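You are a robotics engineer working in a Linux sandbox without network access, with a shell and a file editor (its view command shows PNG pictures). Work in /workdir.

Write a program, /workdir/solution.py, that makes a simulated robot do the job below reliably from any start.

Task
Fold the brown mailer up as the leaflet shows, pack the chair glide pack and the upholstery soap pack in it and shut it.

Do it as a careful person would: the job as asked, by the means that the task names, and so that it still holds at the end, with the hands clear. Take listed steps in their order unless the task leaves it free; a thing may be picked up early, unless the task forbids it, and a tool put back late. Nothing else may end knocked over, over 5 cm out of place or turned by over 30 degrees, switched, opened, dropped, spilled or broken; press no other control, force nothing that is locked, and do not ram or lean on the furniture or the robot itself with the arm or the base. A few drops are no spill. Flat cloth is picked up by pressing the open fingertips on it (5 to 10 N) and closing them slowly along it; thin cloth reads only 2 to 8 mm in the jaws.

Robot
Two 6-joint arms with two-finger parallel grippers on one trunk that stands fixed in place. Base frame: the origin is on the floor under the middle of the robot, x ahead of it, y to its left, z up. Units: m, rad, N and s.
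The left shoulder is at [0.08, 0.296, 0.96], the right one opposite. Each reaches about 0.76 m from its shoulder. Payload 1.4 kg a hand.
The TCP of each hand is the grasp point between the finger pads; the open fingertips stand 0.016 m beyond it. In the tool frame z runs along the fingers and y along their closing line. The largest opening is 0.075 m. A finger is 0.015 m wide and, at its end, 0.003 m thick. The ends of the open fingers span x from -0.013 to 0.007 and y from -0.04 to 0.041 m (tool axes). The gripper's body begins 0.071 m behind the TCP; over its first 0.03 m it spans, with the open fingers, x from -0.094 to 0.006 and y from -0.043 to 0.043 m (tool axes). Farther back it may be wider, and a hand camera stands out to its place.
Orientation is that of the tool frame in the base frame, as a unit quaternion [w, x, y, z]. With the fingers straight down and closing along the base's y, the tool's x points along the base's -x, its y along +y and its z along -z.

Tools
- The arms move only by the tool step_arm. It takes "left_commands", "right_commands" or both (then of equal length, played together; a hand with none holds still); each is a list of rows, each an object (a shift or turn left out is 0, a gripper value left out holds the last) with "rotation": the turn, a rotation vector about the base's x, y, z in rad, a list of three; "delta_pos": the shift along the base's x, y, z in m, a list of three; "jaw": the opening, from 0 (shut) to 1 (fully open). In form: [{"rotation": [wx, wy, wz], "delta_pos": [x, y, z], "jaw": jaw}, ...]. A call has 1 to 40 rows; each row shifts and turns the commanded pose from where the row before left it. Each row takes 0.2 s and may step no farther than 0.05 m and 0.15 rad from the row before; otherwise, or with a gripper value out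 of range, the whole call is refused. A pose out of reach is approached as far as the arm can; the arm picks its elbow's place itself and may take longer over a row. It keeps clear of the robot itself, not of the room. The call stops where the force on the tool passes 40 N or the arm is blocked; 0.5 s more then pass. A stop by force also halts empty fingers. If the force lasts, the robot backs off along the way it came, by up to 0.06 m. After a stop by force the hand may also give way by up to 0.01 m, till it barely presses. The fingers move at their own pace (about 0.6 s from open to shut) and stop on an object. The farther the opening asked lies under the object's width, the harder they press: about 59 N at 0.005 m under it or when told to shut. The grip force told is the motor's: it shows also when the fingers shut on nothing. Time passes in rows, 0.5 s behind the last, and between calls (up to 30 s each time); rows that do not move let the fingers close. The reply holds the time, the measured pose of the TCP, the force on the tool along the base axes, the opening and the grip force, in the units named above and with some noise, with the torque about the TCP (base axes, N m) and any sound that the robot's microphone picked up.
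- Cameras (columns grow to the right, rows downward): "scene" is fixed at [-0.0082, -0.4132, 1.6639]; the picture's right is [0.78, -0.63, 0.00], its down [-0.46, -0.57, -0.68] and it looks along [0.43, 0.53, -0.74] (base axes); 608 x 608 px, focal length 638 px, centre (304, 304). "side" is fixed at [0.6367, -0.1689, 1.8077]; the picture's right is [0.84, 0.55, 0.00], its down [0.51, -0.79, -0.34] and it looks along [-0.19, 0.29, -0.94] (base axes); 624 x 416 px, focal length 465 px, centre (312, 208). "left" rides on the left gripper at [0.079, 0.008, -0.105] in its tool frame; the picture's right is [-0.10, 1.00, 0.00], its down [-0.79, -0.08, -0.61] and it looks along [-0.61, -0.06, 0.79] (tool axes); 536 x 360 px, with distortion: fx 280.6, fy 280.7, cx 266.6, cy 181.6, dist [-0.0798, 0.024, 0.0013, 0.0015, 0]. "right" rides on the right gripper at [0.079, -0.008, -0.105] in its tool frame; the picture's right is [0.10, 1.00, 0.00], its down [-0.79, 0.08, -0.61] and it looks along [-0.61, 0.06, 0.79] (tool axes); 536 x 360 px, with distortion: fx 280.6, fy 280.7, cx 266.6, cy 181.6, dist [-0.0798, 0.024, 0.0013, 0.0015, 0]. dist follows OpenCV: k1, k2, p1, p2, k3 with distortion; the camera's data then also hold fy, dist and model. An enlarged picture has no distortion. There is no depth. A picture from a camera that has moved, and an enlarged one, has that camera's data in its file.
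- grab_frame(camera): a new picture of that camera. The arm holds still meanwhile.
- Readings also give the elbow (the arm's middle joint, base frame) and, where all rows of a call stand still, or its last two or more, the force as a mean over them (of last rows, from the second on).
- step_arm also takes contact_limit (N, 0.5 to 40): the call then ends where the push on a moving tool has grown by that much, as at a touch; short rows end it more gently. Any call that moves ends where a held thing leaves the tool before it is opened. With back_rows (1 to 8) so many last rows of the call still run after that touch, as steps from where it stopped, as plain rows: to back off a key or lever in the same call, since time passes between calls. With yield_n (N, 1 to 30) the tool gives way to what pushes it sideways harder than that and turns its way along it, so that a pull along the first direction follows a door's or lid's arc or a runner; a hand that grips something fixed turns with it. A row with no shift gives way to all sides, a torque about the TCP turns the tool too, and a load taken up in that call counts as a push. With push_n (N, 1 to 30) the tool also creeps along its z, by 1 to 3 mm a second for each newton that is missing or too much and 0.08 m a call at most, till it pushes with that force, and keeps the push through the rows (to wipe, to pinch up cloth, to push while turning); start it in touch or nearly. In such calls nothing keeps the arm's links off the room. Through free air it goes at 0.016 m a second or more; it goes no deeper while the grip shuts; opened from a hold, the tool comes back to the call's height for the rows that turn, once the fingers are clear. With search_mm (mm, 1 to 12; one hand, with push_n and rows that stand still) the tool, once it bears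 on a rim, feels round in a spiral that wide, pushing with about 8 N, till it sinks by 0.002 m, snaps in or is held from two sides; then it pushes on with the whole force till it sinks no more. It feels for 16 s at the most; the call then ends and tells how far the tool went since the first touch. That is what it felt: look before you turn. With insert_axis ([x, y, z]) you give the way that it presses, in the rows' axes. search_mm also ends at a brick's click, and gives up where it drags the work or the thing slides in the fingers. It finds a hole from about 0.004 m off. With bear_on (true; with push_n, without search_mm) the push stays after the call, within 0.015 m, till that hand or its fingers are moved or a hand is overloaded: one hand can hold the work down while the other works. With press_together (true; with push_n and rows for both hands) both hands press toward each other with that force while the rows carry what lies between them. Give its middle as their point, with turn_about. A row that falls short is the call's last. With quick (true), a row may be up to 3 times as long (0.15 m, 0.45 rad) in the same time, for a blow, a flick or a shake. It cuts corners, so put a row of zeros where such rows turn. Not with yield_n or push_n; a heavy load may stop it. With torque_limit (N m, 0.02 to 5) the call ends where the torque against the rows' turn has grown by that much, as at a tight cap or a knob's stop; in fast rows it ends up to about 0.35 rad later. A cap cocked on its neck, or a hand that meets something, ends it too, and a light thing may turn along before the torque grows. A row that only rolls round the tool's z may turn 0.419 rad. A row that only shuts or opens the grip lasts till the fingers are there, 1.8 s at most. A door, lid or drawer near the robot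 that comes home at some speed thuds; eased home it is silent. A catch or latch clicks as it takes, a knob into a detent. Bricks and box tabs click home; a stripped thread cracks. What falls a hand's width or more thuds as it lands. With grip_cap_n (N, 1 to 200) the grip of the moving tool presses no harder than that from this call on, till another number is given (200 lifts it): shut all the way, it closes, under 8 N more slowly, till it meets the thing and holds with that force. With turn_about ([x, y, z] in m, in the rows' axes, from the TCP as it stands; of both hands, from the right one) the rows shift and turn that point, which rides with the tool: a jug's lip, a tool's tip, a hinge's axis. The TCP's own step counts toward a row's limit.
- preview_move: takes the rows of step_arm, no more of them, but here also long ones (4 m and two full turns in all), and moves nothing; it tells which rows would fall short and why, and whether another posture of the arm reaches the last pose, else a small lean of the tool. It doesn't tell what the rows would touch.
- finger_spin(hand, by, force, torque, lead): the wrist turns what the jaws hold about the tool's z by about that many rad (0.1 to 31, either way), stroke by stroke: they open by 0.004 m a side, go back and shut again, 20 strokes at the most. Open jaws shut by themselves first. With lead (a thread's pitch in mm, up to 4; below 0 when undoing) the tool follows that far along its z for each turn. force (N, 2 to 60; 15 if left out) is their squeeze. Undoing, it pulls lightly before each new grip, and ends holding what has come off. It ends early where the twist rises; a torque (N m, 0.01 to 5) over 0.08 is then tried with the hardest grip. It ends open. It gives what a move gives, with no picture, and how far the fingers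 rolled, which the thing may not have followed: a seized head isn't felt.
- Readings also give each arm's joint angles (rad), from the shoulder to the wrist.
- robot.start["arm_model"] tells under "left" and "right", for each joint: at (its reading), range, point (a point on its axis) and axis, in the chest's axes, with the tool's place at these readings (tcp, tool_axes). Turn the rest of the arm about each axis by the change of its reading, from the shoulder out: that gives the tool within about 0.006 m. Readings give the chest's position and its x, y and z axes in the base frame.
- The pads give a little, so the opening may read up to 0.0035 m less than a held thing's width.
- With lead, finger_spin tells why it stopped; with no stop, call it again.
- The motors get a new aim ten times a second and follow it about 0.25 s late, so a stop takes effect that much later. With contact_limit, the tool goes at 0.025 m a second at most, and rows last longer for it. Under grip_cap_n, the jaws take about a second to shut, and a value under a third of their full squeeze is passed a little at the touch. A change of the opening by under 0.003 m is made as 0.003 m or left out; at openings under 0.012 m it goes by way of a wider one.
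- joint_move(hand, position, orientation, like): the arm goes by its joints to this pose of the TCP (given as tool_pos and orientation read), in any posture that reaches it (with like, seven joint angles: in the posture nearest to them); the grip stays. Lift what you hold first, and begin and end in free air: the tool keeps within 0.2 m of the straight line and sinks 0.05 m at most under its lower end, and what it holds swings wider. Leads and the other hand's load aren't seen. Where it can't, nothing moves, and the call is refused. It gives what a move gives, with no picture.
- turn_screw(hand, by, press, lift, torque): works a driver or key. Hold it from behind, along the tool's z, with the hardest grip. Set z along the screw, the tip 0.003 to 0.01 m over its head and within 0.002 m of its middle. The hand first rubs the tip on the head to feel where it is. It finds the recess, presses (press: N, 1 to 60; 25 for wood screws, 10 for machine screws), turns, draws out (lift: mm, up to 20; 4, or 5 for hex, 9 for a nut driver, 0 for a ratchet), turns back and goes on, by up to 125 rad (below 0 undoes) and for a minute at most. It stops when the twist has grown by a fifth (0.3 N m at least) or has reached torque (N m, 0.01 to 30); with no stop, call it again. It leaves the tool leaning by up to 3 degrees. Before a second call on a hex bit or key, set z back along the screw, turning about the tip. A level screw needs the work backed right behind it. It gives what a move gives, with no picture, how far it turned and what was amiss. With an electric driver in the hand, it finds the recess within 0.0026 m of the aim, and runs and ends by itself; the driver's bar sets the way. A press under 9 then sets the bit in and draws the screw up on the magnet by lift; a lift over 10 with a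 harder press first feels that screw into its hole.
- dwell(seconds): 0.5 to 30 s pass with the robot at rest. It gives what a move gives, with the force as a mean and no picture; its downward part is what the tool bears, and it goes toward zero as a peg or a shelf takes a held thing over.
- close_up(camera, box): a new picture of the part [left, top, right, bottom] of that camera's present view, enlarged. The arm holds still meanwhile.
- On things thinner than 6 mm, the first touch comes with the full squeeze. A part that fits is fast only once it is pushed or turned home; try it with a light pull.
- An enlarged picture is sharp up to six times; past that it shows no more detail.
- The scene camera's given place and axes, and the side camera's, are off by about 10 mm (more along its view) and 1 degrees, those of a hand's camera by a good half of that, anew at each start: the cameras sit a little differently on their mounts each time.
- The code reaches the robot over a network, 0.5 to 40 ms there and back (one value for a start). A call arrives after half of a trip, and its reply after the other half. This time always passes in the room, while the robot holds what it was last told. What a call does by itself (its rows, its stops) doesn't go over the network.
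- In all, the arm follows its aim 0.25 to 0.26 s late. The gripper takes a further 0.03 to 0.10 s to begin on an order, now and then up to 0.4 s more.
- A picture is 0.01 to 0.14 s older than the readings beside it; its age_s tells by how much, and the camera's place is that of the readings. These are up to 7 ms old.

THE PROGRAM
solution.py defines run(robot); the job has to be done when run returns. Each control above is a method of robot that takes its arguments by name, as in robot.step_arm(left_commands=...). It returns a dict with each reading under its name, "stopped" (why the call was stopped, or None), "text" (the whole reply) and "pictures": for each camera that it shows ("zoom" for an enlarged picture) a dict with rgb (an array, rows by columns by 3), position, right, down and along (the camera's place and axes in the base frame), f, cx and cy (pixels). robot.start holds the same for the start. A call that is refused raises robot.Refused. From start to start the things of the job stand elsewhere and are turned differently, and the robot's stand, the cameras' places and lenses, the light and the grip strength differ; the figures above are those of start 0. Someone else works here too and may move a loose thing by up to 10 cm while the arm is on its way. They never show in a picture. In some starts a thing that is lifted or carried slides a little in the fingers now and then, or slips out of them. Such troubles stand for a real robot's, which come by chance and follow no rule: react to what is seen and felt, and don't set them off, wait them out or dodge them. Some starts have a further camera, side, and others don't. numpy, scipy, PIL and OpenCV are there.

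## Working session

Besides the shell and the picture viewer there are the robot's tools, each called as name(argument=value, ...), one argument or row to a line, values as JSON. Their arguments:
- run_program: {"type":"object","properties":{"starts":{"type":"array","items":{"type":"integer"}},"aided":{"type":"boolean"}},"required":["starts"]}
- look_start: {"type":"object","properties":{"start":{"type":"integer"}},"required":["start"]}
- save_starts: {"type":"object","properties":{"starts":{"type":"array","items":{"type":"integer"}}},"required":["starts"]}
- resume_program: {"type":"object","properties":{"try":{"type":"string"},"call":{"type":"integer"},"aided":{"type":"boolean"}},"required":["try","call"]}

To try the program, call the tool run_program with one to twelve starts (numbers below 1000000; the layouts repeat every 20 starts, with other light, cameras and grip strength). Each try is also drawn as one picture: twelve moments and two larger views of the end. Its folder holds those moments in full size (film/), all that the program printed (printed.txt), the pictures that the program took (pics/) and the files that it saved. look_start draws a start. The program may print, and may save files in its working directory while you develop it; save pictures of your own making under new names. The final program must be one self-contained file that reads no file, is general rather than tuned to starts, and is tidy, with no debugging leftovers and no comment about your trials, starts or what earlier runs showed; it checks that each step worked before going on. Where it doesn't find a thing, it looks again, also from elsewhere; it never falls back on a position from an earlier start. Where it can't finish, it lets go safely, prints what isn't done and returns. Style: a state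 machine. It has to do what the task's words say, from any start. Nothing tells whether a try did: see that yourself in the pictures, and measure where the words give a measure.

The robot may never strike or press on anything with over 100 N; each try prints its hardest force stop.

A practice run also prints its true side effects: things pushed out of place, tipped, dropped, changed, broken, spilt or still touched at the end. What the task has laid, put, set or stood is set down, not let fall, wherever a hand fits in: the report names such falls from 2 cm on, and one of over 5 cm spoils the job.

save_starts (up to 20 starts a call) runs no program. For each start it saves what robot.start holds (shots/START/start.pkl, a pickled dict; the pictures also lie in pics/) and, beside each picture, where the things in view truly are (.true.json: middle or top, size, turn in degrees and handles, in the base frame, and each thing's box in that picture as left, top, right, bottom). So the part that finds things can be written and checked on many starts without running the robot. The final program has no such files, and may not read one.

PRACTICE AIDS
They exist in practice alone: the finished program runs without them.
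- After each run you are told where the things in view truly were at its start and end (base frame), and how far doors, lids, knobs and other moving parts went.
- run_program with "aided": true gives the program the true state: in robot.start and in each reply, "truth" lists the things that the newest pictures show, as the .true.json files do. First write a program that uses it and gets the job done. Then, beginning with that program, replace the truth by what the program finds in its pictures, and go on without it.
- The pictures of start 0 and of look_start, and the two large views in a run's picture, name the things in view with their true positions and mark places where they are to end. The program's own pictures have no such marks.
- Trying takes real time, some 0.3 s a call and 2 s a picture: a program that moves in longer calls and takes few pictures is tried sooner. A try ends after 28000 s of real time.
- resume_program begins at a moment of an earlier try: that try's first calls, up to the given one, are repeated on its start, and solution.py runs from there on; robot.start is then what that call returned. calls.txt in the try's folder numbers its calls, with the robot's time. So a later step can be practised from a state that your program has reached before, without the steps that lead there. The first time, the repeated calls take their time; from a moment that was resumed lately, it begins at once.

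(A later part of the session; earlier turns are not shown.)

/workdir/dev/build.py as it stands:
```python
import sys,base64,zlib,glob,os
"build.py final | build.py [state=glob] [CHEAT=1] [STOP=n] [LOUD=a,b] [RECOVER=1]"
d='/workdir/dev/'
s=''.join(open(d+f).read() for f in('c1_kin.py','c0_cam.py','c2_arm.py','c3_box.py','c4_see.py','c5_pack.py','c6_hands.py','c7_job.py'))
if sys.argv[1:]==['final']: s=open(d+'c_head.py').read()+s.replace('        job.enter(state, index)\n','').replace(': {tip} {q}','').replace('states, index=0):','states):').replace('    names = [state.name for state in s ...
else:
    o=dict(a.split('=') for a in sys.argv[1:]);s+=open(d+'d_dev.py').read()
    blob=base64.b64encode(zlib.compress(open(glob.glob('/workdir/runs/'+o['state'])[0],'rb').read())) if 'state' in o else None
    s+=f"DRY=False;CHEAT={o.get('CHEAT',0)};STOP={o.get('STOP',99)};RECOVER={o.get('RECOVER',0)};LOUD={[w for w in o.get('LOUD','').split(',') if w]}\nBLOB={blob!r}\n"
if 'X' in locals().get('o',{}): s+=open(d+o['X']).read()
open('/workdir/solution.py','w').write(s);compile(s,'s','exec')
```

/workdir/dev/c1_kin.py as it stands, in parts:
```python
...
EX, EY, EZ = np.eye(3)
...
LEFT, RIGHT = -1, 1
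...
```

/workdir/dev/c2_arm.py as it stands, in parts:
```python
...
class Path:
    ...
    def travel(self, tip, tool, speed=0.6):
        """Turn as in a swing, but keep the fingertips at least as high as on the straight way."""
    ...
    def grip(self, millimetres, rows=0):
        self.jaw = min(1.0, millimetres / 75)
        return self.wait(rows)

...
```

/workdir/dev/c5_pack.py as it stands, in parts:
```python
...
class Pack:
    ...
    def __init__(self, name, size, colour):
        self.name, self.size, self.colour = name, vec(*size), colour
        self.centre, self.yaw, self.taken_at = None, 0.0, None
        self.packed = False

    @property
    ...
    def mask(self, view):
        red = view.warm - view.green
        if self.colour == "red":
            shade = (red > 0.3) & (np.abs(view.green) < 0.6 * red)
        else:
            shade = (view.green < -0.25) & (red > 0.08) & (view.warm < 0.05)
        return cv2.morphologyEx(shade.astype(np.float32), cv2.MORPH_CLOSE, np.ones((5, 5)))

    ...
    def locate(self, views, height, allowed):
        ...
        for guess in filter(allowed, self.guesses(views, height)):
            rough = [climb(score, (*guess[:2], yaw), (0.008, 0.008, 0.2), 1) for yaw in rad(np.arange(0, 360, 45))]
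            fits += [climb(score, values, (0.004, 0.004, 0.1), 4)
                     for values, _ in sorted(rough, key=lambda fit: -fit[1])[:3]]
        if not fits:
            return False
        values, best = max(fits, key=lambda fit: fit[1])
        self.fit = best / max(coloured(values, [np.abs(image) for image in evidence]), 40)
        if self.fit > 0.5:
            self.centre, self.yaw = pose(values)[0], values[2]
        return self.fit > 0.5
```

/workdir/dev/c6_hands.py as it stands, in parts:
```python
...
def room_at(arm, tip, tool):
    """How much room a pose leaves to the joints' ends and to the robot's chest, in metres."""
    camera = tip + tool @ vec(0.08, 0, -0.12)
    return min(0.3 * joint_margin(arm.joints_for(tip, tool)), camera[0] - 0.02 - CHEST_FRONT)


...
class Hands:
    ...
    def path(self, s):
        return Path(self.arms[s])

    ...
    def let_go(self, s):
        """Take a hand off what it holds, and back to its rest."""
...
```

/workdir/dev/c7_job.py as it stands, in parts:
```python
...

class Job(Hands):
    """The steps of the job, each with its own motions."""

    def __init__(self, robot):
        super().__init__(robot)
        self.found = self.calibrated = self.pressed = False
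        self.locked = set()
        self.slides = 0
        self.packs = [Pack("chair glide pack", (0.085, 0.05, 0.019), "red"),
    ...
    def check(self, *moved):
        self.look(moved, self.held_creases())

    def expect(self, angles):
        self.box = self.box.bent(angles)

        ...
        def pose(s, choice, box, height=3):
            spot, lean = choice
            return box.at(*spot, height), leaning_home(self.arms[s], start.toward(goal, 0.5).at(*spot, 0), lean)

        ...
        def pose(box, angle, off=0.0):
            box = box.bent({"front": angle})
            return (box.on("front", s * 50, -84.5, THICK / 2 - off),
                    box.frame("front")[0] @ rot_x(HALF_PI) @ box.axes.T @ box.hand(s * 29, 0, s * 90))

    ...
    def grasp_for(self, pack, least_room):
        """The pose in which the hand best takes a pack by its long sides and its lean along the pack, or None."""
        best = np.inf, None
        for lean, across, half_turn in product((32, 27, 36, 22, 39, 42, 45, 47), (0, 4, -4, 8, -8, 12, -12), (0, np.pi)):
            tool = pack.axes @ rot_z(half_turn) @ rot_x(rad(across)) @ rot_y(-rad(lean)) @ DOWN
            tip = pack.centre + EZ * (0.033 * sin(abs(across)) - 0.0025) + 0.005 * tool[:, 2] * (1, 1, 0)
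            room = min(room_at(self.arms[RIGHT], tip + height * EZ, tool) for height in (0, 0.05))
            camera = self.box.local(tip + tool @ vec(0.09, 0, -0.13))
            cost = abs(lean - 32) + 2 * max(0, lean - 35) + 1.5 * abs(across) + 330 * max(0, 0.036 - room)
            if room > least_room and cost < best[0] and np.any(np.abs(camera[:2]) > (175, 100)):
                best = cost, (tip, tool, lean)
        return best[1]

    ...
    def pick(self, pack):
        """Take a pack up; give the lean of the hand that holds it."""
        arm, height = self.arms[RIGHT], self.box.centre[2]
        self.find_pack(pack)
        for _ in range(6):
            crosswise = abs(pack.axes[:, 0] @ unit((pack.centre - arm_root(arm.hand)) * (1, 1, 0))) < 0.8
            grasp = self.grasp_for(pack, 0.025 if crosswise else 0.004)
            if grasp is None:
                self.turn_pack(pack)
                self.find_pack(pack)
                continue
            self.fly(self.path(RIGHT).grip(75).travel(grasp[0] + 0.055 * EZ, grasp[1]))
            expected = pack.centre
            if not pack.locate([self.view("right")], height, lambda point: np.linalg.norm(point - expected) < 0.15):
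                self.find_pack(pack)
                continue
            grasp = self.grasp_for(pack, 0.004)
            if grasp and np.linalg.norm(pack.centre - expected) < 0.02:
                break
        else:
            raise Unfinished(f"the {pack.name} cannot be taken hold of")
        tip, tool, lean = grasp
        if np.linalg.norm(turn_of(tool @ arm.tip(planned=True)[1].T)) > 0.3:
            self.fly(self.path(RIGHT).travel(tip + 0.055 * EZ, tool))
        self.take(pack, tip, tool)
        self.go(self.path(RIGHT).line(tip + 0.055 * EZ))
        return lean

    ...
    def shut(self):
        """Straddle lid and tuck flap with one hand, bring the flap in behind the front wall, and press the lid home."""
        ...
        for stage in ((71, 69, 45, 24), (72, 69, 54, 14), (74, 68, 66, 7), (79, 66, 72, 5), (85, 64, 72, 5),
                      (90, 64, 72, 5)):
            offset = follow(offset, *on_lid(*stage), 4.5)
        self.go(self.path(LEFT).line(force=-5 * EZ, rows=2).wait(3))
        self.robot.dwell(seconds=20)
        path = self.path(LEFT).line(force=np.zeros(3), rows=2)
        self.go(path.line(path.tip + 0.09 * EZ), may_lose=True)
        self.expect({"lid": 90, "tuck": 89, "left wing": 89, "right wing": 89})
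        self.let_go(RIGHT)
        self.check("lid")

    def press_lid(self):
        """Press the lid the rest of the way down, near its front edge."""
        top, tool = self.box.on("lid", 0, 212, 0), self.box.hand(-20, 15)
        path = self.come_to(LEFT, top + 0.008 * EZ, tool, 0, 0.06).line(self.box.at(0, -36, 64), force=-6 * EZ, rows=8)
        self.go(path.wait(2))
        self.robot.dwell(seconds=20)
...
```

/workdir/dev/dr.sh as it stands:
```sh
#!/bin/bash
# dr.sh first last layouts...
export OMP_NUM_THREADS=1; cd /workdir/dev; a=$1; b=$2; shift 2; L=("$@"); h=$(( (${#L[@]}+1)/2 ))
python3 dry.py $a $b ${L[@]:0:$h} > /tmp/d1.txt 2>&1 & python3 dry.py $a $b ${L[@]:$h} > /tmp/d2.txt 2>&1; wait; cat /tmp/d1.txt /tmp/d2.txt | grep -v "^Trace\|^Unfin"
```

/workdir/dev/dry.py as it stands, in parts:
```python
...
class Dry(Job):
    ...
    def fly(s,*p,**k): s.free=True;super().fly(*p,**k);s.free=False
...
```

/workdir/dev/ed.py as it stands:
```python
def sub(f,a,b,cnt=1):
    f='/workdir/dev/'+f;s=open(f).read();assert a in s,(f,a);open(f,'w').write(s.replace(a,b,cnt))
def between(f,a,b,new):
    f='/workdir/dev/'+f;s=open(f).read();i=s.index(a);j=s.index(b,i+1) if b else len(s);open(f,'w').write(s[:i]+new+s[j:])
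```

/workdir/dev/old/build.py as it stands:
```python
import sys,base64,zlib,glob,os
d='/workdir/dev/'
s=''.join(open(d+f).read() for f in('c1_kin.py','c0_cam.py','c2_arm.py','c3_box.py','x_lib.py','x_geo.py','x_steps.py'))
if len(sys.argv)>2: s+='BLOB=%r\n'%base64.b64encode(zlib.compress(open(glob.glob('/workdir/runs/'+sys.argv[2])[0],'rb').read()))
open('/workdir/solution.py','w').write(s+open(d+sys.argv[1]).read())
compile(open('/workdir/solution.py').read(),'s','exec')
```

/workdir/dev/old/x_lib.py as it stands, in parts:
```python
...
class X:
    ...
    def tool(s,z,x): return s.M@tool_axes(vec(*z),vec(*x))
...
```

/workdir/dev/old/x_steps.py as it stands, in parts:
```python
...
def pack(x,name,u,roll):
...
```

View /workdir/v/a.png

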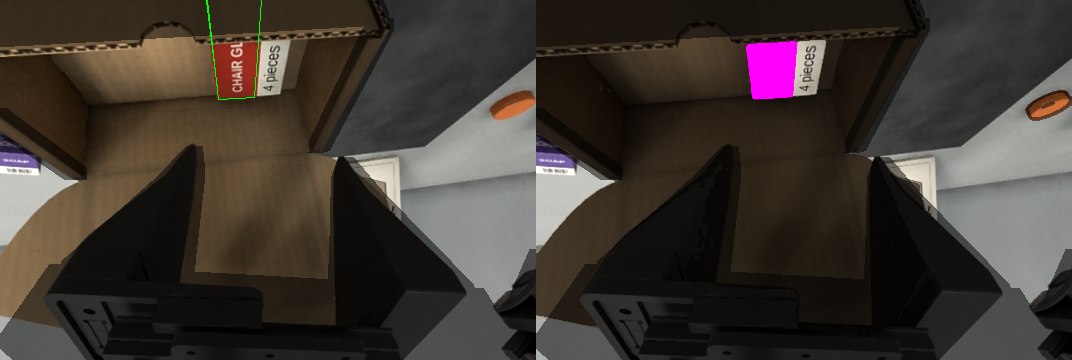

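```bash
cd /workdir/dev; python3 - <<'E'
from ed import *
sub('c5_pack.py',"np.ones((5, 5))","np.ones((9, 9))")
sub('c5_pack.py',"""        if self.fit > 0.5:
            self.centre, self.yaw = pose(values)[0], values[2]
        return self.fit > 0.5""","""        if self.fit > 0.35:
            self.centre, self.yaw = pose(values)[0], values[2]
        return self.fit > 0.35""")
sub('c5_pack.py',"        self.packed = False\n","        self.fit, self.packed = 0.0, False\n")
sub('c7_job.py',"""            self.fly(self.path(RIGHT).grip(75).travel(grasp[0] + 0.055 * EZ, grasp[1]))
""","""            self.fly(self.path(RIGHT).grip(75).travel(*overlooking(*grasp[:2])))
""")
sub('c7_job.py',"np.linalg.norm(pack.centre - expected) < 0.02:","np.linalg.norm(pack.centre - expected) < 0.012:")
sub('c7_job.py',"""            self.fly(self.path(RIGHT).travel(tip + 0.055 * EZ, tool))
        self.take""","""            self.fly(self.path(RIGHT).travel(*overlooking(tip, tool)))
        self.take""")
sub('c7_job.py',"""class Job(Hands):""","""def overlooking(tip, tool):
    \"\"\"The pose short of a grasp from which the hand's camera sees the whole of a pack.\"\"\"
    return tip + 0.055 * EZ - 0.045 * tool[:, 2] * (1, 1, 0), tool


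class Job(Hands):""")
sub('c7_job.py',"""        self.let_go(RIGHT)
        self.check("lid")
""","""        self.let_go(RIGHT)
        self.check_lid()

    def check_lid(self):
        \"\"\"Measure the lid; where it seems to have sunk between the walls, it is shut.\"\"\"
        self.check("lid")
        self.expect({"lid": min(self.box.angles["lid"], 90)})
""")
sub('c7_job.py',"""        self.check("lid")
        self.pressed = True""","""        self.check_lid()
        self.pressed = True""")
sub('c7_job.py',"room = min(room_at(self.arms[RIGHT], tip + height * EZ, tool) for height in (0, 0.05))","room = min(room_at(self.arms[RIGHT], place, tool) for place in (tip, tip + 0.05 * EZ, overlooking(tip, tool)[0]))")
E
python3 build.py; FLAP=50 ./dr.sh 19 21 0 1 2 3 4 5 6 7 8 9 10 11 12 13 14 15 16 17 18 19
```

```text
0 0 [0.434 0.246] 628 s  | 
0 1 [0.482 0.246] 632 s  | 
0 2 [0.382 0.194] 625 s  | 
0 3 [0.382 0.098] 632 s  | 
0 4 [0.386 0.25 ] 627 s  | 
0 5 [0.382 0.194] 628 s  | 
0 6 [0.382 0.246] 630 s  | 
0 7 [0.534 0.15 ] 625 s  | 
0 8 [0.386 0.146] 627 s  | 
0 9 [0.534 0.146] 628 s  | 
0 10 [0.486 0.294] 636 s  | 
0 11 [0.482 0.194] 623 s  | 
0 12 [0.386 0.194] 632 s  | 
0 13 [0.434 0.198] 629 s  | 
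0 14 [0.382 0.242] 626 s  | 
0 15 [0.434 0.25 ] 628 s  | 
0 16 [0.382 0.15 ] 625 s  | 
0 17 [0.434 0.294] 630 s  | 
0 18 [0.434 0.146] 629 s  | 
0 19 [0.386 0.198] 635 s  | 
```

```bash
cd /workdir/dev; python3 build.py state='113_start67/121.state' STOP=12 LOUD=walls
```

```text
(no output)
```

resume_program(
  try="113_start67",
  call=121,
  aided=true,
)

```text
start 67: the program ran to its end; ended at 574 s after 56 calls; force stops 0; side effects: mailer front is still touched; picture: runs/115_start67/film.png
truly, at the start (base frame, m): brown mailer middle [0.466, 0.191, 0.741], turned -80.0 degrees; chair glide pack middle [0.639, -0.245, 0.749], turned 55.0 degrees; brown mailer inside top [0.47, 0.191, 0.743], turned -80.0 degrees; upholstery soap pack middle [0.63, -0.115, 0.749], turned 68.0 degrees; green cloth middle [0.403, 0.527, 0.763], its own corners [[0.314, 0.554, 0.742], [0.399, 0.488, 0.741], [0.333, 0.481, 0.747], [0.495, 0.652, 0.745]], 22% lying open; brown mailer left inner wall middle [0.433, 0.382, 0.741], turned to 0.0 degrees (shut 90.0, open 0.0); sticky roll middle [0.55, 0.555, 0.79], turned -90.0 degrees; teal lint roller middle [0.55, 0.455, 0.832], turned -90.0 degrees; brown mailer left wall top middle [0.439, 0.348, 0.741], turned to 0.0 degrees (shut 90.0, open 0.0); brown mailer left front ear middle [0.361, 0.289, 0.741], turned to -0.0 degrees (shut 90.0, open 0.0); brown mailer left outer wall middle [0.445, 0.314, 0.741], turned to -0.0 degrees (shut 90.0, open 0.0); clear cover middle [0.635, 0.525, 0.8], turned -90.0 degrees; white tray middle [0.435, -0.235, 0.752], turned -90.0 degrees; brown mailer left back ear middle [0.532, 0.318, 0.741], turned to 0.0 degrees (shut 90.0, open 0.0); click-on cap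 middle [0.64, 0.435, 0.746], turned -90.0 degrees; brown mailer front wall middle [0.379, 0.176, 0.741], turned to 0.0 degrees (shut 90.0, open 0.0)
truly, at the end (base frame, m): brown mailer middle [0.443, 0.077, 0.741], turned -88.0 degrees; chair glide pack middle [0.639, -0.245, 0.749], turned 55.0 degrees; brown mailer inside top [0.447, 0.077, 0.743], turned -88.0 degrees; upholstery soap pack middle [0.63, -0.115, 0.749], turned 68.0 degrees; brown mailer right front ear middle [0.39, -0.04, 0.772], turned to 1.1 degrees (shut 90.0, open 0.0); brown mailer front wall middle [0.386, 0.075, 0.773], turned to 88.6 degrees (shut 90.0, open 0.0); brown mailer right outer wall middle [0.447, -0.048, 0.742], turned to 0.5 degrees (shut 90.0, open 0.0); brown mailer left inner wall middle [0.438, 0.23, 0.779], turned to 1.5 degrees (shut 90.0, open 0.0); brown mailer right wall top middle [0.448, -0.081, 0.745], turned to 47.5 degrees (shut 90.0, open 0.0); brown mailer right inner wall middle [0.449, -0.104, 0.77], turned to 0.7 degrees (shut 90.0, open 0.0); brown mailer right back ear middle [0.517, -0.035, 0.769], turned to -1.1 degrees (shut 90.0, open 0.0); brown mailer back wall middle [0.513, 0.08, 0.77], turned to 64.9 degrees (shut 90.0, open 0.0); brown mailer left front ear middle [0.408, 0.162, 0.772], turned to 98.5 degrees (shut 90.0, open 0.0); brown mailer left wall top middle [0.438, 0.233, 0.745], turned to 93.7 degrees (shut 90.0, open 0.0); brown mailer left outer wall middle [0.439, 0.202, 0.742], turned to -0.0 degrees (shut 90.0, open 0.0); brown mailer left lid wing middle [0.546, 0.186, 0.848], turned to 0.1 degrees (shut 90.0, open 0.0)
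truly, parts that move: brown mailer left inner wall turns from 90 (shut) to 0 (open) degrees: 0 at the start, -0.4 to 14.2 on the way, 1.5 at the end; brown mailer left wall top turns from 90 (shut) to 0 (open) degrees: 0 at the start, -0.5 to 156.8 on the way, 93.7 at the end; brown mailer left front ear turns from 90 (shut) to 0 (open) degrees: -0 at the start, -0 to 164.2 on the way, 98.5 at the end; brown mailer left outer wall turns from 90 (shut) to 0 (open) degrees: -0 at the start, -0.1 to 10.8 on the way, -0 at the end; brown mailer left back ear turns from 90 (shut) to 0 (open) degrees: 0 at the start, -8 to 156.8 on the way, 93.9 at the end; brown mailer front wall turns from 90 (shut) to 0 (open) degrees: 0 at the start, 0 to 89.1 on the way, 88.6 at the end; brown mailer right inner wall turns from 90 (shut) to 0 (open) degrees: 0 at the start, 0 to 13.7 on the way, 0.7 at the end; brown mailer back wall turns from 90 (shut) to 0 (open) degrees: -0 at the start, -0.7 to 140 on the way, 64.9 at the end
[8] fold the front and back walls call 121 t0
    l(-196,15,77) d(0,-1,-0) f(-0,0,0) w58 rt=48 lt=46
    l(-171,15,35) d(6,0,3) f(-2,-0,-1) w2 lt=58 li=7
  pinch 2.0 (6,0,3)
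    l(-168,-25,96) d(3,-5,-1) f(-1,0,0) w2 lo=2 lt=61 li=4
    r(63,-98,74) d(1,-0,-3) f(0,-0,1) w0
    r(46,-88,26) d(3,1,-0) f(-0,-0,-0) w0
    l(-169,-26,73) d(3,-2,1) f(0,2,-1) w2 r(44,-84,5) d(9,1,2) f(-2,0,-10) w0 F=39 lo=-0 lt=63
    l(-169,-45,80) d(3,-1,2) f(1,3,-2) w2 F=54
    l(-169,-52,107) d(3,-2,-1) f(-0,0,0) w2 r(75,-102,108) d(1,1,-2) f(0,-0,0) w0 F=33 lo=3 lt=59
    r(138,129,292) d(1,1,-0) f(-1,0,0) w0
    r(55,151,246) d(3,1,0) f(-1,1,-0) w0
    l(-173,8,36) d(-1,-7,2) f(1,1,-0) w2 r(61,91,165) d(9,21,15) f(-4,-1,-3) w0 B=73 L=12 lo=0 lt=64
    r(43,-20,69) d(-9,22,21) f(-0,-1,-2) w0 F=29 B=137 L=7 rbe=-3 lbe=-3
    r(125,77,187) d(-3,3,-0) f(1,-1,0) w0 B=81 L=1
    r(196,-20,132) d(1,-0,-3) f(0,0,1) w0
    l(-169,27,36) d(-2,-3,1) f(1,1,-0) w2
    l(-174,12,36) d(-2,-3,1) f(1,1,-0) w2
    l(-200,22,103) d(-0,4,-2) f(0,-0,1) w32 lt=46 li=1
    l(-193,-20,136) d(2,-0,1) f(-0,0,-0) w0
  look35 553/600 moved(-5,-1)y-0.2 F=29 B=79 | err(-1,-1)y-0.3 
[9] fold the left back ear call 144 t443
  look36 518/566 moved(-1,1)y0.2 B=61 lbe=97 lw=1 | err(-1,-1)y-0.1 lbe:94 lw:0 lt:46
[10] fold the left front ear call 156 t492
  pinch 2.2 (-14,14,15)
  look37 348/402 moved(-11,4)y1.8  | err(1,-2)y-0.4 lt:46
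  look38 318/389 moved(0,-0)y0.3 lfe=102 | err(1,-2)y-0.1 lfe:98 lt:46
[11] fold the left flap call 170 t544
  look39 316/343 moved(1,0)y0.0 lt=62 li=37 | err(1,-2)y-0.1 lt:94 li:2
HALT
end L:-0 T:-0 rw:-0 lw:0
calls 177 t574 real 276
```

```bash
cd /workdir/runs; grep -h -A2 '^\[10\]' 113_*/printed.txt | grep -v '^\[\|--' | paste - - | cut -c1-120; grep -h -A3 '^\[9\]' 113_*/printed.txt | grep look | cut -c1-120
```

```text
  pinch 2.5 (-16,13,17)	  look35 357/397 moved(-8,3)y0.6 B=66 rfe=-4 | err(1,-1)y-0.0 rfe:1
  pinch 2.3 (-15,14,16)	  look37 366/421 moved(-3,10)y0.0 lt=48 li=4 | err(3,-3)y-0.5 lt:53
  pinch 2.2 (-16,13,18)	  look37 339/393 moved(-8,5)y0.6 lt=55 | err(2,-1)y0.8 
  pinch 2.3 (-15,12,17)	  look35 373/415 moved(-7,3)y0.7 B=65 rfe=-3 lt=50 li=2 | err(2,-2)y-0.1 lt:56
  pinch 2.4 (-11,15,18)	  look38 365/403 moved(-13,11)y-0.5 B=66 rfe=-2 | err(2,-3)y-0.8 rt:45 li:1
  pinch 2.0 (-12,13,13)	  look36 338/386 moved(-10,7)y0.6 B=66 rfe=-5 lt=55 | err(1,1)y0.6 rfe:1 ri:1 li:1
  pinch 2.2 (-12,13,18)	  look35 374/403 moved(-5,5)y-0.6 B=65 | err(2,-1)y-0.1 
  pinch 2.4 (-15,12,18)	  look36 335/377 moved(-8,2)y0.6 B=65 li=-3 | err(-0,-1)y0.3 
  look34 509/561 moved(-2,1)y0.2 B=61 lbe=99 lw=1 | err(-0,-1)y0.6 lbe:95 lw:0
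  look36 526/569 moved(0,0)y0.2 lbe=95 lw=1 | err(2,-2)y-0.3 ri:1 lbe:93 lw:0
  look37 390/605 moved(-5,2)y0.8 B=52 rt=45 ri=-0 lbe=-2 lw=-4 lt=42 | err(-1,-1)y0.4 rw:0 lbe:-2 lw:0
  look38 446/626 moved(-2,1)y0.0 B=49 L=57 T=-71 rw=-10 lbe=6 lw=-3 | err(-1,-1)y0.5 rw:0 lbe:14 lw:0 lt:46
  look39 474/612 moved(-2,1)y0.1 B=41 L=64 T=-64 rw=-4 lbe=14 lw=-4 | err(-2,-2)y-0.4 lbe:16 lw:0 lt:46
  look36 481/533 moved(-2,0)y0.3 B=61 lbe=100 lw=0 | err(-0,-1)y0.2 lbe:96 lw:0 li:1
  look34 531/585 moved(-2,1)y0.3 B=61 lbe=98 lw=1 | err(-1,-1)y0.5 lbe:94 lw:0 li:1
  look37 509/587 moved(-8,6)y0.2 B=61 rt=33 lbe=99 lw=0 | err(1,-2)y-0.6 rt:45 ri:4 lbe:96 lw:0
  look35 493/553 moved(-2,2)y0.4 B=61 lbe=98 lw=1 | err(-0,2)y0.8 ri:1 lbe:95 lw:0 lt:51 li:1
  look34 522/566 moved(-0,-0)y0.4 B=61 lbe=98 lw=1 | err(0,-1)y-0.1 lbe:96 lw:0
  look35 532/584 moved(-1,1)y0.3 B=60 lbe=98 lw=2 | err(-1,-0)y0.1 lbe:96 lw:0
```

```bash
cd /workdir/dev; python3 build.py RECOVER=1
```

```text
(no output)
```

run_program(
  starts=[81,83,85,88,89,90,94,98,100,86,87,95],
  aided=true,
)

```text
start 81: the program ran to its end; ended at 1169 s after 378 calls; force stops 0; side effects: none; picture: runs/116_start81/film.png
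truly, at the start (base frame, m): brown mailer middle [0.411, 0.241, 0.741], turned -68.0 degrees; chair glide pack middle [0.586, -0.086, 0.749], turned 142.0 degrees; brown mailer inside top [0.415, 0.242, 0.743], turned -68.0 degrees; upholstery soap pack middle [0.65, -0.194, 0.749], turned -49.0 degrees; brown mailer front wall middle [0.33, 0.208, 0.741], turned to 0.0 degrees (shut 90.0, open 0.0); brown mailer left front ear middle [0.288, 0.315, 0.741], turned to -0.0 degrees (shut 90.0, open 0.0); brown mailer left outer wall middle [0.364, 0.357, 0.741], turned to -0.0 degrees (shut 90.0, open 0.0); brown mailer right front ear middle [0.375, 0.102, 0.741], turned to -0.0 degrees (shut 90.0, open 0.0); brown mailer left wall top middle [0.351, 0.389, 0.741], turned to 0.0 degrees (shut 90.0, open 0.0); brown mailer back wall middle [0.493, 0.274, 0.741], turned to -0.0 degrees (shut 90.0, open 0.0); brown mailer left inner wall middle [0.338, 0.421, 0.741], turned to 0.0 degrees (shut 90.0, open 0.0); brown mailer right outer wall middle [0.459, 0.125, 0.741], turned to -0.0 degrees (shut 90.0, open 0.0); brown mailer left back ear middle [0.448, 0.38, 0.741], turned to 0.0 degrees (shut 90.0, open 0.0); brown mailer right wall top middle [0.472, 0.093, 0.741], turned to 0.0 degrees (shut 90.0, open 0.0); brown mailer right back ear middle [0.535, 0.167, 0.741], turned to 0.0 degrees (shut 90.0, open 0.0); brown mailer right inner wall middle [0.485, 0.061, 0.741], turned to 0.0 degrees (shut 90.0, open 0.0)
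truly, at the end (base frame, m): brown mailer middle [0.433, 0.167, 0.741], turned -90.0 degrees; chair glide pack middle [0.437, 0.206, 0.752], turned -179.0 degrees; brown mailer inside top [0.437, 0.167, 0.743], turned -90.0 degrees; upholstery soap pack middle [0.446, 0.143, 0.752], turned 1.0 degrees; brown mailer right wall top middle [0.433, 0.077, 0.804], turned to 94.4 degrees (shut 90.0, open 0.0); brown mailer left wall top middle [0.432, 0.257, 0.805], turned to 84.5 degrees (shut 90.0, open 0.0); brown mailer right outer wall middle [0.433, 0.073, 0.773], turned to 89.6 degrees (shut 90.0, open 0.0); brown mailer left outer wall middle [0.432, 0.26, 0.773], turned to 89.6 degrees (shut 90.0, open 0.0); brown mailer right front ear middle [0.401, 0.077, 0.772], turned to 89.9 degrees (shut 90.0, open 0.0); brown mailer right inner wall middle [0.433, 0.08, 0.773], turned to 85.7 degrees (shut 90.0, open 0.0); brown mailer right lid wing middle [0.434, 0.086, 0.779], turned to 92.6 degrees (shut 90.0, open 0.0); brown mailer left lid wing middle [0.433, 0.249, 0.779], turned to 89.1 degrees (shut 90.0, open 0.0); brown mailer left inner wall middle [0.432, 0.253, 0.774], turned to 94.9 degrees (shut 90.0, open 0.0); brown mailer right back ear middle [0.464, 0.077, 0.771], turned to 89.9 degrees (shut 90.0, open 0.0); brown mailer left back ear middle [0.463, 0.257, 0.771], turned to 89.5 degrees (shut 90.0, open 0.0); white tray middle [0.385, -0.135, 0.752], turned -90.0 degrees
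truly, parts that move: brown mailer front wall turns from 90 (shut) to 0 (open) degrees: 0 at the start, 0 to 90.1 on the way, 89.3 at the end; brown mailer left front ear turns from 90 (shut) to 0 (open) degrees: -0 at the start, -0 to 169 on the way, 89.5 at the end; brown mailer left outer wall turns from 90 (shut) to 0 (open) degrees: -0 at the start, -0.3 to 90 on the way, 89.6 at the end; brown mailer right front ear turns from 90 (shut) to 0 (open) degrees: -0 at the start, -0 to 166.3 on the way, 89.9 at the end; brown mailer left wall top turns from 90 (shut) to 0 (open) degrees: 0 at the start, 0 to 157 on the way, 84.5 at the end; brown mailer back wall turns from 90 (shut) to 0 (open) degrees: -0 at the start, -0.7 to 140.2 on the way, 91.1 at the end; brown mailer left inner wall turns from 90 (shut) to 0 (open) degrees: 0 at the start, -1.1 to 110 on the way, 94.9 at the end; brown mailer right outer wall turns from 90 (shut) to 0 (open) degrees: -0 at the start, -0 to 90.5 on the way, 89.6 at the end
2 rt:53 lt:94 li:2
[12] stand the back wall up for the left wall call 164 t542
  look38 306/363 moved(2,2)y-0.8 B=81 lt=78 | err(3,-0)y0.5 B:82 rt:53 ri:1 lt:94 li:2
[13] lock the left wall call 171 t564
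  heard click, click
  look39 265/340 moved(5,-1)y0.3 L=-2 T=-5 rfe=-6 rt=48 | err(2,1)y-0.2 rfe:1 rt:53
[14] fold the right back ear call 186 t606
  look40 606/705 moved(-1,2)y0.2 T=-1 rfe=-1 | err(1,2)y0.0 
  pinch 2.2 (-1,-1,1)
  look41 284/349 moved(4,1)y-1.0 rt=57 ri=-5 | err(1,-1)y0.6 ri:1
  look42 289/338 moved(-1,1)y0.2 rbe=96 rw=-3 | err(1,0)y0.8 rw:-0
[15] fold the right front ear call 206 t671
  look43 261/325 moved(1,0)y-0.1 rfe=101 rt=62 ri=-10 | err(2,0)y0.6 rfe:100 ri:1
[16] fold the right flap call 214 t704
  look44 277/325 moved(-2,2)y-0.0 rt=122 ri=-24 | err(0,1)y0.6 ri:2
[18] lock the right wall call 222 t736
  heard click, click
  look45 220/282 moved(-6,1)y1.2  | err(-2,1)y0.8 
[19] pack the chair glide pack call 237 t775
  look48 540/622 moved(4,-1)y-0.7  | err(0,2)y0.6 
  pack [ 0.578 -0.088] -36 fit0.92 22 err(3,3,0) y3
  pack [ 0.579 -0.089] -38 fit0.95 None err(4,2,0) y1
  pack [ 0.579 -0.089] -38 fit0.95 None err(4,2,0) y1
  pack [ 0.561 -0.109] -11 fit0.91 32 err(2,3,0) y2
  pack [ 0.563 -0.114] -11 fit0.96 32 err(6,-1,0) y1
  inside True fit0.95 (-40,1,12) y90  true(-39,3,12) y91
  look56 572/640 moved(0,0)y-0.0  | err(0,2)y0.6 
[20] pack the upholstery soap pack call 268 t848
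  pack [ 0.642 -0.199] 128 fit0.61 32 err(-5,-3,0) y-3
  pack [ 0.642 -0.201] 129 fit0.89 32 err(-6,-1,0) y-1
  inside True fit0.95 (26,9,12) y90  true(24,10,12) y91
  look62 573/633 moved(0,-0)y-0.1  | err(1,2)y0.6 
[21] fold the left wing call 286 t889
  pinch 9.0 (-1,0,-1)
  look63 320/365 moved(6,-3)y-0.8  | err(3,-2)y-0.5 
  look64 326/377 moved(2,2)y-0.8 lw=88 | err(3,-2)y-0.3 lw:87
[22] fold the tuck flap call 300 t936
  look65 542/630 moved(-3,3)y0.5  | err(0,1)y0.2 
  pinch 8.8 (-1,-2,1)
  look66 296/386 moved(-1,-3)y-0.1  | err(-3,-2)y0.4 tilt1 
  pinch 2.1 (1,1,-1)
  look67 317/408 moved(-3,0)y0.3 T=59 | err(-1,-1)y0.8 tilt1 
[23] fold the right wing call 319 t1001
  look68 322/424 moved(-1,-1)y0.1 rw=94 | err(-2,-2)y0.9 tilt1 rw:93
[24] shut the lid call 327 t1036
  look69 577/660 moved(2,3)y-0.6  | err(-0,1)y0.3 
  look70 536/617 moved(-0,-1)y0.3 L=86 | err(1,0)y0.6 rt:94 ri:86
[25] press the lid home call 371 t1136
  look71 539/627 moved(-0,-0)y0.1 L=86 | err(0,0)y0.7 rt:94 ri:86
RESULT []
end L:91 T:88 rw:93 lw:89
calls 378 t1169 real 1539

start 83: the program ran to its end; ended at 820 s after 256 calls; force stops 0; side effects: cloth tray was pushed out of place; picture: runs/116_start83/film.png
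truly, at the start (base frame, m): brown mailer middle [0.337, 0.144, 0.741], turned -59.0 degrees; chair glide pack middle [0.479, -0.332, 0.749], turned -25.0 degrees; brown mailer inside top [0.34, 0.146, 0.743], turned -59.0 degrees; upholstery soap pack middle [0.568, -0.197, 0.749], turned -113.0 degrees; brown mailer front wall middle [0.262, 0.098, 0.741], turned to 0.0 degrees (shut 90.0, open 0.0); brown mailer right front ear middle [0.323, 0.001, 0.741], turned to -0.0 degrees (shut 90.0, open 0.0); brown mailer right outer wall middle [0.402, 0.037, 0.741], turned to -0.0 degrees (shut 90.0, open 0.0); brown mailer back wall middle [0.412, 0.19, 0.741], turned to -0.0 degrees (shut 90.0, open 0.0); brown mailer left front ear middle [0.203, 0.197, 0.741], turned to -0.0 degrees (shut 90.0, open 0.0); brown mailer left outer wall middle [0.271, 0.251, 0.741], turned to -0.0 degrees (shut 90.0, open 0.0); brown mailer right wall top middle [0.42, 0.008, 0.741], turned to 0.0 degrees (shut 90.0, open 0.0); brown mailer right back ear middle [0.471, 0.091, 0.741], turned to 0.0 degrees (shut 90.0, open 0.0); brown mailer left wall top middle [0.253, 0.28, 0.741], turned to 0.0 degrees (shut 90.0, open 0.0); brown mailer left back ear middle [0.351, 0.287, 0.741], turned to 0.0 degrees (shut 90.0, open 0.0); brown mailer right inner wall middle [0.438, -0.022, 0.741], turned to 0.0 degrees (shut 90.0, open 0.0); brown mailer left inner wall middle [0.235, 0.31, 0.741], turned to 0.0 degrees (shut 90.0, open 0.0)
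truly, at the end (base frame, m): brown mailer middle [0.474, -0.195, 0.742], turned -86.0 degrees; chair glide pack middle [0.493, -0.39, 0.749], turned 4.0 degrees; brown mailer inside top [0.478, -0.195, 0.743], turned -86.0 degrees; upholstery soap pack middle [0.572, -0.198, 0.749], turned -107.0 degrees; brown mailer right lid wing middle [0.507, -0.299, 0.851], turned to 0.9 degrees (shut 90.0, open 0.0); brown mailer right inner wall middle [0.487, -0.374, 0.774], turned to 1.2 degrees (shut 90.0, open 0.0); brown mailer left lid wing middle [0.492, -0.089, 0.851], turned to -0.1 degrees (shut 90.0, open 0.0); brown mailer left wall top middle [0.468, -0.106, 0.804], turned to 94.0 degrees (shut 90.0, open 0.0); brown mailer right wall top middle [0.486, -0.353, 0.746], turned to 50.4 degrees (shut 90.0, open 0.0); brown mailer right front ear middle [0.426, -0.314, 0.772], turned to 0.9 degrees (shut 90.0, open 0.0); brown mailer right back ear middle [0.539, -0.306, 0.772], turned to -0.9 degrees (shut 90.0, open 0.0); brown mailer right outer wall middle [0.483, -0.32, 0.742], turned to 1.6 degrees (shut 90.0, open 0.0); brown mailer left outer wall middle [0.468, -0.102, 0.773], turned to 89.6 degrees (shut 90.0, open 0.0); brown mailer left front ear middle [0.436, -0.108, 0.772], turned to 89.6 degrees (shut 90.0, open 0.0); brown mailer left inner wall middle [0.468, -0.109, 0.773], turned to 86.2 degrees (shut 90.0, open 0.0); brown mailer left back ear middle [0.499, -0.103, 0.771], turned to 89.5 degrees (shut 90.0, open 0.0)
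truly, parts that move: brown mailer front wall turns from 90 (shut) to 0 (open) degrees: 0 at the start, 0 to 89.4 on the way, 89.3 at the end; brown mailer right front ear turns from 90 (shut) to 0 (open) degrees: -0 at the start, -0 to 1.3 on the way, 0.9 at the end; brown mailer right outer wall turns from 90 (shut) to 0 (open) degrees: -0 at the start, -0 to 11.2 on the way, 1.6 at the end; brown mailer back wall turns from 90 (shut) to 0 (open) degrees: -0 at the start, -0.5 to 135.1 on the way, 86.1 at the end; brown mailer left front ear turns from 90 (shut) to 0 (open) degrees: -0 at the start, -0 to 161.5 on the way, 89.6 at the end; brown mailer left outer wall turns from 90 (shut) to 0 (open) degrees: -0 at the start, -1.3 to 90.4 on the way, 89.6 at the end; brown mailer right wall top turns from 90 (shut) to 0 (open) degrees: 0 at the start, 0 to 55.5 on the way, 50.4 at the end; brown mailer right back ear turns from 90 (shut) to 0 (open) degrees: 0 at the start, -1.2 to 0.1 on the way, -0.9 at the end
i:1 lt:50 li:1
[8] fold the front and back walls call 120 t349
  pinch 2.0 (3,1,3)
  look35 518/660 moved(-0,1)y-0.1 F=28 B=90 L=16 T=7 rbe=-6 rw=-13 rt=52 ri=-6 lbe=-6 | err(-0,-2)y-0.3 rw:0 ri:1 lbe:-1 lt:50 li:1
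[9] fold the left back ear call 143 t456
  look36 572/669 moved(-16,14)y5.4 L=22 rt=48 ri=-1 lbe=-3 lw=-2 | err(-1,-1)y0.1 rw:1 lbe:-1 lw:1 lt:49 li:1
[9] fold the left back ear call 155 t504
  look37 523/617 moved(-1,1)y-0.1 B=61 ri=-5 lbe=99 lw=1 | err(0,-1)y0.1 rw:1 ri:1 lbe:95 lw:1 li:1
[10] fold the left front ear call 167 t553
  pinch 2.2 (-6,15,14)
  look38 367/426 moved(-7,12)y1.1 B=66 rfe=-4 lt=47 | err(2,-1)y-0.1 rw:1 ri:1
  look39 362/407 moved(1,1)y-0.4 rw=1 lfe=101 | err(1,-1)y-0.5 lfe:97
[11] fold the left flap call 181 t605
  look40 341/378 moved(1,-1)y0.3 rt=44 ri=3 lt=65 li=34 | err(2,-2)y-0.2 rfe:1 lt:94 li:2
[12] stand the back wall up for the left wall call 189 t639
  look41 286/361 moved(-1,-1)y1.3 B=79 L=29 | err(3,-2)y0.1 B:79 rfe:1 rt:49 li:2
[13] lock the left wall call 196 t661
  stop stopped in row 5 (left hand): the held thing left the tool; the commanded pose is now the measured one
  heard click, click
  look42 215/296 moved(9,9)y-2.4 L=15 T=-17 rfe=1 rw=-5 lw=-21 | err(2,-2)y-0.3 rw:1 rt:49 lw:1
[14] fold the right back ear call 213 t707
  look43 532/625 moved(2,-7)y0.6 L=21 T=-9 rw=-1 lw=-0 | err(1,-1)y-0.6 
  pinch 0.0 (18,37,40)
fold the right back ear: the left hand missed the front wall
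  look44 565/654 moved(11,2)y-1.9 L=24 T=5 rfe=0 rbe=-2 rw=1 ro=2 rt=54 lw=1 | err(0,1)y-0.7 rfe:1 rbe:-1 rw:1 ro:2 rt:55 lw:1 lt:94 li:86
[14] fold the right back ear call 231 t754
  pinch 0.0 (1,5,7)
fold the right back ear: the left hand missed the front wall
  look45 546/655 moved(2,1)y1.3 L=33 T=1 rfe=-0 rbe=-1 rw=1 ro=-0 rt=52 lw=1 | err(1,-0)y-0.1 rfe:1 rbe:-1 rw:1 ro:0 rt:50 lw:-0 lt:94 li:86
[14] fold the right back ear call 244 t792
  pinch 0.0 (2,4,6)
fold the right back ear: the left hand missed the front wall
  look46 562/660 moved(5,2)y-2.3 L=33 T=2 rfe=-0 rbe=-1 rw=1 ro=2 rt=49 ri=4 lw=1 | err(2,0)y-0.1 rfe:1 rbe:-1 rw:1 ro:2 rt:50 lw:-0 lt:94 li:86
RESULT ['fold the right back ear', 'fold the right front ear', 'fold the right flap', 'stand the back wall up for the right wall', 'lock the right wall', 'pack the chair glide pack', 'pack the upholstery soap pack', 'fold the left wing', 'fold the tuck flap', 'fold the right wing', 'shut the lid', 'press the lid home']
end L:32 T:0 rw:1 lw:-0
calls 256 t820 real 1055

start 85: the program ran to its end; ended at 1158 s after 376 calls; force stops 0; side effects: none; picture: runs/116_start85/film.png
truly, at the start (base frame, m): brown mailer middle [0.246, 0.151, 0.742], turned -70.0 degrees; chair glide pack middle [0.492, -0.226, 0.749], turned 79.0 degrees; brown mailer inside top [0.25, 0.152, 0.743], turned -70.0 degrees; upholstery soap pack middle [0.689, -0.064, 0.749], turned -140.0 degrees; brown mailer back wall middle [0.329, 0.181, 0.742], turned to -0.0 degrees (shut 90.0, open 0.0); brown mailer lid middle [0.41, 0.21, 0.742], turned to 0.0 degrees (shut 90.0, open 0.0); brown mailer right back ear middle [0.367, 0.072, 0.741], turned to 0.0 degrees (shut 90.0, open 0.0); brown mailer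 right lid wing middle [0.447, 0.111, 0.742], turned to 0.0 degrees (shut 90.0, open 0.0); brown mailer left back ear middle [0.289, 0.288, 0.742], turned to 0.0 degrees (shut 90.0, open 0.0); brown mailer left lid wing middle [0.375, 0.309, 0.742], turned to 0.1 degrees (shut 90.0, open 0.0); brown mailer tuck flap middle [0.488, 0.239, 0.742], turned to 0.0 degrees (shut 90.0, open 0.0); brown mailer right outer wall middle [0.289, 0.033, 0.742], turned to 0.0 degrees (shut 90.0, open 0.0); brown mailer left outer wall middle [0.204, 0.268, 0.742], turned to -0.0 degrees (shut 90.0, open 0.0); brown mailer right wall top middle [0.301, 0.0, 0.742], turned to -0.0 degrees (shut 90.0, open 0.0); brown mailer front wall middle [0.164, 0.121, 0.742], turned to -0.0 degrees (shut 90.0, open 0.0); brown mailer left wall top middle [0.192, 0.301, 0.741], turned to 0.0 degrees (shut 90.0, open 0.0)
truly, at the end (base frame, m): brown mailer middle [0.429, 0.116, 0.741], turned -89.0 degrees; chair glide pack middle [0.428, 0.16, 0.752], turned 5.0 degrees; brown mailer inside top [0.433, 0.116, 0.743], turned -89.0 degrees; upholstery soap pack middle [0.429, 0.091, 0.752], turned -179.0 degrees; brown mailer right wall top middle [0.43, 0.026, 0.805], turned to 87.1 degrees (shut 90.0, open 0.0); brown mailer left wall top middle [0.427, 0.206, 0.805], turned to 86.5 degrees (shut 90.0, open 0.0); brown mailer right outer wall middle [0.431, 0.023, 0.773], turned to 89.6 degrees (shut 90.0, open 0.0); brown mailer left outer wall middle [0.427, 0.21, 0.773], turned to 89.6 degrees (shut 90.0, open 0.0); brown mailer right front ear middle [0.399, 0.026, 0.772], turned to 89.9 degrees (shut 90.0, open 0.0); brown mailer right inner wall middle [0.43, 0.03, 0.774], turned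 to 92.3 degrees (shut 90.0, open 0.0); brown mailer right lid wing middle [0.431, 0.035, 0.779], turned to 90.9 degrees (shut 90.0, open 0.0); brown mailer left lid wing middle [0.428, 0.199, 0.779], turned to 89.1 degrees (shut 90.0, open 0.0); brown mailer left inner wall middle [0.427, 0.202, 0.774], turned to 92.8 degrees (shut 90.0, open 0.0); brown mailer right back ear middle [0.461, 0.027, 0.771], turned to 90.0 degrees (shut 90.0, open 0.0); brown mailer left back ear middle [0.458, 0.207, 0.771], turned to 89.5 degrees (shut 90.0, open 0.0); teal lint roller middle [0.4, 0.505, 0.832], turned -90.0 degrees
truly, parts that move: brown mailer back wall turns from 90 (shut) to 0 (open) degrees: -0 at the start, -0.4 to 139.7 on the way, 90.9 at the end; brown mailer lid turns from 90 (shut) to 0 (open) degrees: 0 at the start, -13.3 to 91.5 on the way, 91.5 at the end; brown mailer right back ear turns from 90 (shut) to 0 (open) degrees: 0 at the start, -7.2 to 165 on the way, 90 at the end; brown mailer right lid wing turns from 90 (shut) to 0 (open) degrees: 0 at the start, -0.8 to 152.2 on the way, 90.9 at the end; brown mailer left back ear turns from 90 (shut) to 0 (open) degrees: 0 at the start, -7.2 to 161.2 on the way, 89.5 at the end; brown mailer left lid wing turns from 90 (shut) to 0 (open) degrees: 0.1 at the start, -0 to 153.3 on the way, 89.1 at the end; brown mailer tuck flap turns from 90 (shut) to 0 (open) degrees: 0 at the start, 0 to 131.4 on the way, 88.1 at the end; brown mailer right outer wall turns from 90 (shut) to 0 (open) degrees: 0 at the start, 0 to 90.5 on the way, 89.6 at the end
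rfe:1 lt:93 li:6
[12] stand the back wall up for the left wall call 164 t537
  look38 310/358 moved(1,2)y-0.6 B=81 | err(1,-1)y0.8 B:82 rfe:1 lt:93 li:6
[13] lock the left wall call 171 t559
  stop stopped in row 6 (left hand): the held thing left the tool; the commanded pose is now the measured one
  heard click, click
  look39 277/338 moved(5,0)y-0.3 L=-2 | err(2,1)y0.5 rfe:1
[14] fold the right back ear call 189 t604
  look40 585/688 moved(-2,0)y-0.1  | err(-0,1)y0.4 
  pinch 2.0 (1,-2,-2)
  look41 307/345 moved(4,1)y-0.9 rt=49 ri=-4 | err(-1,-2)y0.2 
  look42 308/349 moved(-1,0)y-0.2 rbe=103 rw=2 | err(-1,-2)y1.0 rw:-0 ri:1
[15] fold the right front ear call 209 t669
  look43 280/323 moved(-0,-0)y-0.1 rfe=98 | err(-1,-1)y0.9 rfe:95 ri:1
[16] fold the right flap call 217 t703
  look44 290/329 moved(-0,0)y-0.1 rt=119 ri=-19 | err(-1,-1)y0.8 ri:2
[18] lock the right wall call 225 t735
  heard click, click
  look45 225/259 moved(-5,1)y0.9  | err(-2,-1)y0.7 
[19] pack the chair glide pack call 240 t775
  look48 514/597 moved(1,3)y0.5  | err(-1,1)y0.7 
  pack [ 0.494 -0.221] -99 fit0.95 32 err(-3,6,0) y2
  pack [ 0.49  -0.221] -101 fit0.95 32 err(-3,2,0) y-0
  inside True fit0.97 (-40,3,12) y92  true(-40,1,12) y91
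  look54 545/615 moved(0,0)y0.0  | err(-2,1)y0.7 
[20] pack the upholstery soap pack call 265 t836
  pack [ 0.703 -0.071] -163 fit0.35 47 err(-15,14,0) y-23
  pack [ 0.685 -0.06 ] 34 fit0.63 45 err(1,2,0) y-6
  pack [ 0.685 -0.06 ] 34 fit0.63 45 err(1,2,0) y-6
  pack [ 0.686 -0.057] 42 fit0.83 47 err(4,3,0) y2
  inside True fit0.97 (26,1,12) y87  true(26,-2,12) y88
  look61 538/610 moved(1,0)y-0.1  | err(-1,1)y0.6 
[21] fold the left wing call 285 t881
  pinch 8.8 (-1,-0,-0)
  look62 246/346 moved(3,3)y-2.0 lw=-11 | err(3,-2)y-0.8 tilt2 lw:0
  look63 273/390 moved(3,3)y-0.8 lw=88 | err(4,-1)y-0.6 tilt1 lw:90
[22] fold the tuck flap call 298 t929
  look64 527/630 moved(-1,1)y1.0  | err(-0,0)y0.3 
  pinch 8.8 (3,0,-0)
  look65 268/326 moved(-1,-1)y1.0  | err(-3,-2)y1.2 tilt1 lw:84
  pinch 2.0 (0,-1,3)
  look66 266/325 moved(-2,-0)y1.0 T=56 | err(-2,-2)y1.1 
[23] fold the right wing call 317 t993
  look67 278/346 moved(-0,-1)y-0.3 rw=93 | err(-2,-2)y0.8 rw:91
[24] shut the lid call 325 t1028
  look68 538/649 moved(1,2)y-0.3  | err(-1,0)y0.5 
  look69 558/628 moved(-0,-0)y0.0 L=87 | err(-0,1)y0.5 
[25] press the lid home call 369 t1126
  look70 569/610 moved(0,-0)y0.0 L=87 | err(-1,-1)y0.5 
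RESULT []
end L:92 T:88 rw:91 lw:89
calls 376 t1158 real 1529

start 88: the program ran to its end; ended at 1237 s after 395 calls; force stops 0; side effects: none; picture: runs/116_start88/film.png
truly, at the start (base frame, m): brown mailer middle [0.298, 0.15, 0.741], turned -83.0 degrees; chair glide pack middle [0.54, -0.163, 0.749], turned 112.0 degrees; brown mailer inside top [0.302, 0.15, 0.743], turned -83.0 degrees; upholstery soap pack middle [0.444, -0.12, 0.749], turned 74.0 degrees; brown mailer left back ear middle [0.37, 0.274, 0.741], turned to 0.0 degrees (shut 90.0, open 0.0); brown mailer left outer wall middle [0.283, 0.274, 0.741], turned to -0.0 degrees (shut 90.0, open 0.0); brown mailer back wall middle [0.385, 0.16, 0.741], turned to -0.0 degrees (shut 90.0, open 0.0); brown mailer left wall top middle [0.279, 0.308, 0.741], turned to 0.0 degrees (shut 90.0, open 0.0); brown mailer left inner wall middle [0.275, 0.342, 0.741], turned to 0.0 degrees (shut 90.0, open 0.0); brown mailer left front ear middle [0.198, 0.254, 0.741], turned to -0.0 degrees (shut 90.0, open 0.0); brown mailer left lid wing middle [0.459, 0.275, 0.741], turned to 0.0 degrees (shut 90.0, open 0.0); brown mailer front wall middle [0.211, 0.139, 0.741], turned to 0.0 degrees (shut 90.0, open 0.0); brown mailer lid middle [0.471, 0.17, 0.741], turned to -0.0 degrees (shut 90.0, open 0.0); brown mailer right back ear middle [0.397, 0.046, 0.741], turned to 0.0 degrees (shut 90.0, open 0.0); brown mailer right outer wall middle [0.312, 0.025, 0.741], turned to -0.0 degrees (shut 90.0, open 0.0); teal lint roller middle [0.4, 0.455, 0.832], turned -90.0 degrees
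truly, at the end (base frame, m): brown mailer middle [0.429, 0.068, 0.741], turned -94.0 degrees; chair glide pack middle [0.432, 0.101, 0.752], turned -1.0 degrees; brown mailer inside top [0.433, 0.067, 0.743], turned -94.0 degrees; upholstery soap pack middle [0.428, 0.035, 0.752], turned -3.0 degrees; brown mailer right wall top middle [0.424, -0.022, 0.804], turned to 94.9 degrees (shut 90.0, open 0.0); brown mailer left wall top middle [0.435, 0.158, 0.805], turned to 84.0 degrees (shut 90.0, open 0.0); brown mailer right outer wall middle [0.423, -0.026, 0.773], turned to 89.6 degrees (shut 90.0, open 0.0); brown mailer right front ear middle [0.392, -0.02, 0.772], turned to 89.5 degrees (shut 90.0, open 0.0); brown mailer right inner wall middle [0.424, -0.019, 0.773], turned to 85.1 degrees (shut 90.0, open 0.0); brown mailer right lid wing middle [0.425, -0.013, 0.779], turned to 93.1 degrees (shut 90.0, open 0.0); brown mailer left outer wall middle [0.436, 0.161, 0.773], turned to 89.6 degrees (shut 90.0, open 0.0); brown mailer left front ear middle [0.404, 0.16, 0.772], turned to 89.5 degrees (shut 90.0, open 0.0); brown mailer right back ear middle [0.455, -0.024, 0.771], turned to 89.5 degrees (shut 90.0, open 0.0); brown mailer left lid wing middle [0.436, 0.15, 0.779], turned to 89.1 degrees (shut 90.0, open 0.0); brown mailer left inner wall middle [0.435, 0.154, 0.774], turned to 95.3 degrees (shut 90.0, open 0.0); brown mailer left back ear middle [0.466, 0.156, 0.771], turned to 89.5 degrees (shut 90.0, open 0.0)
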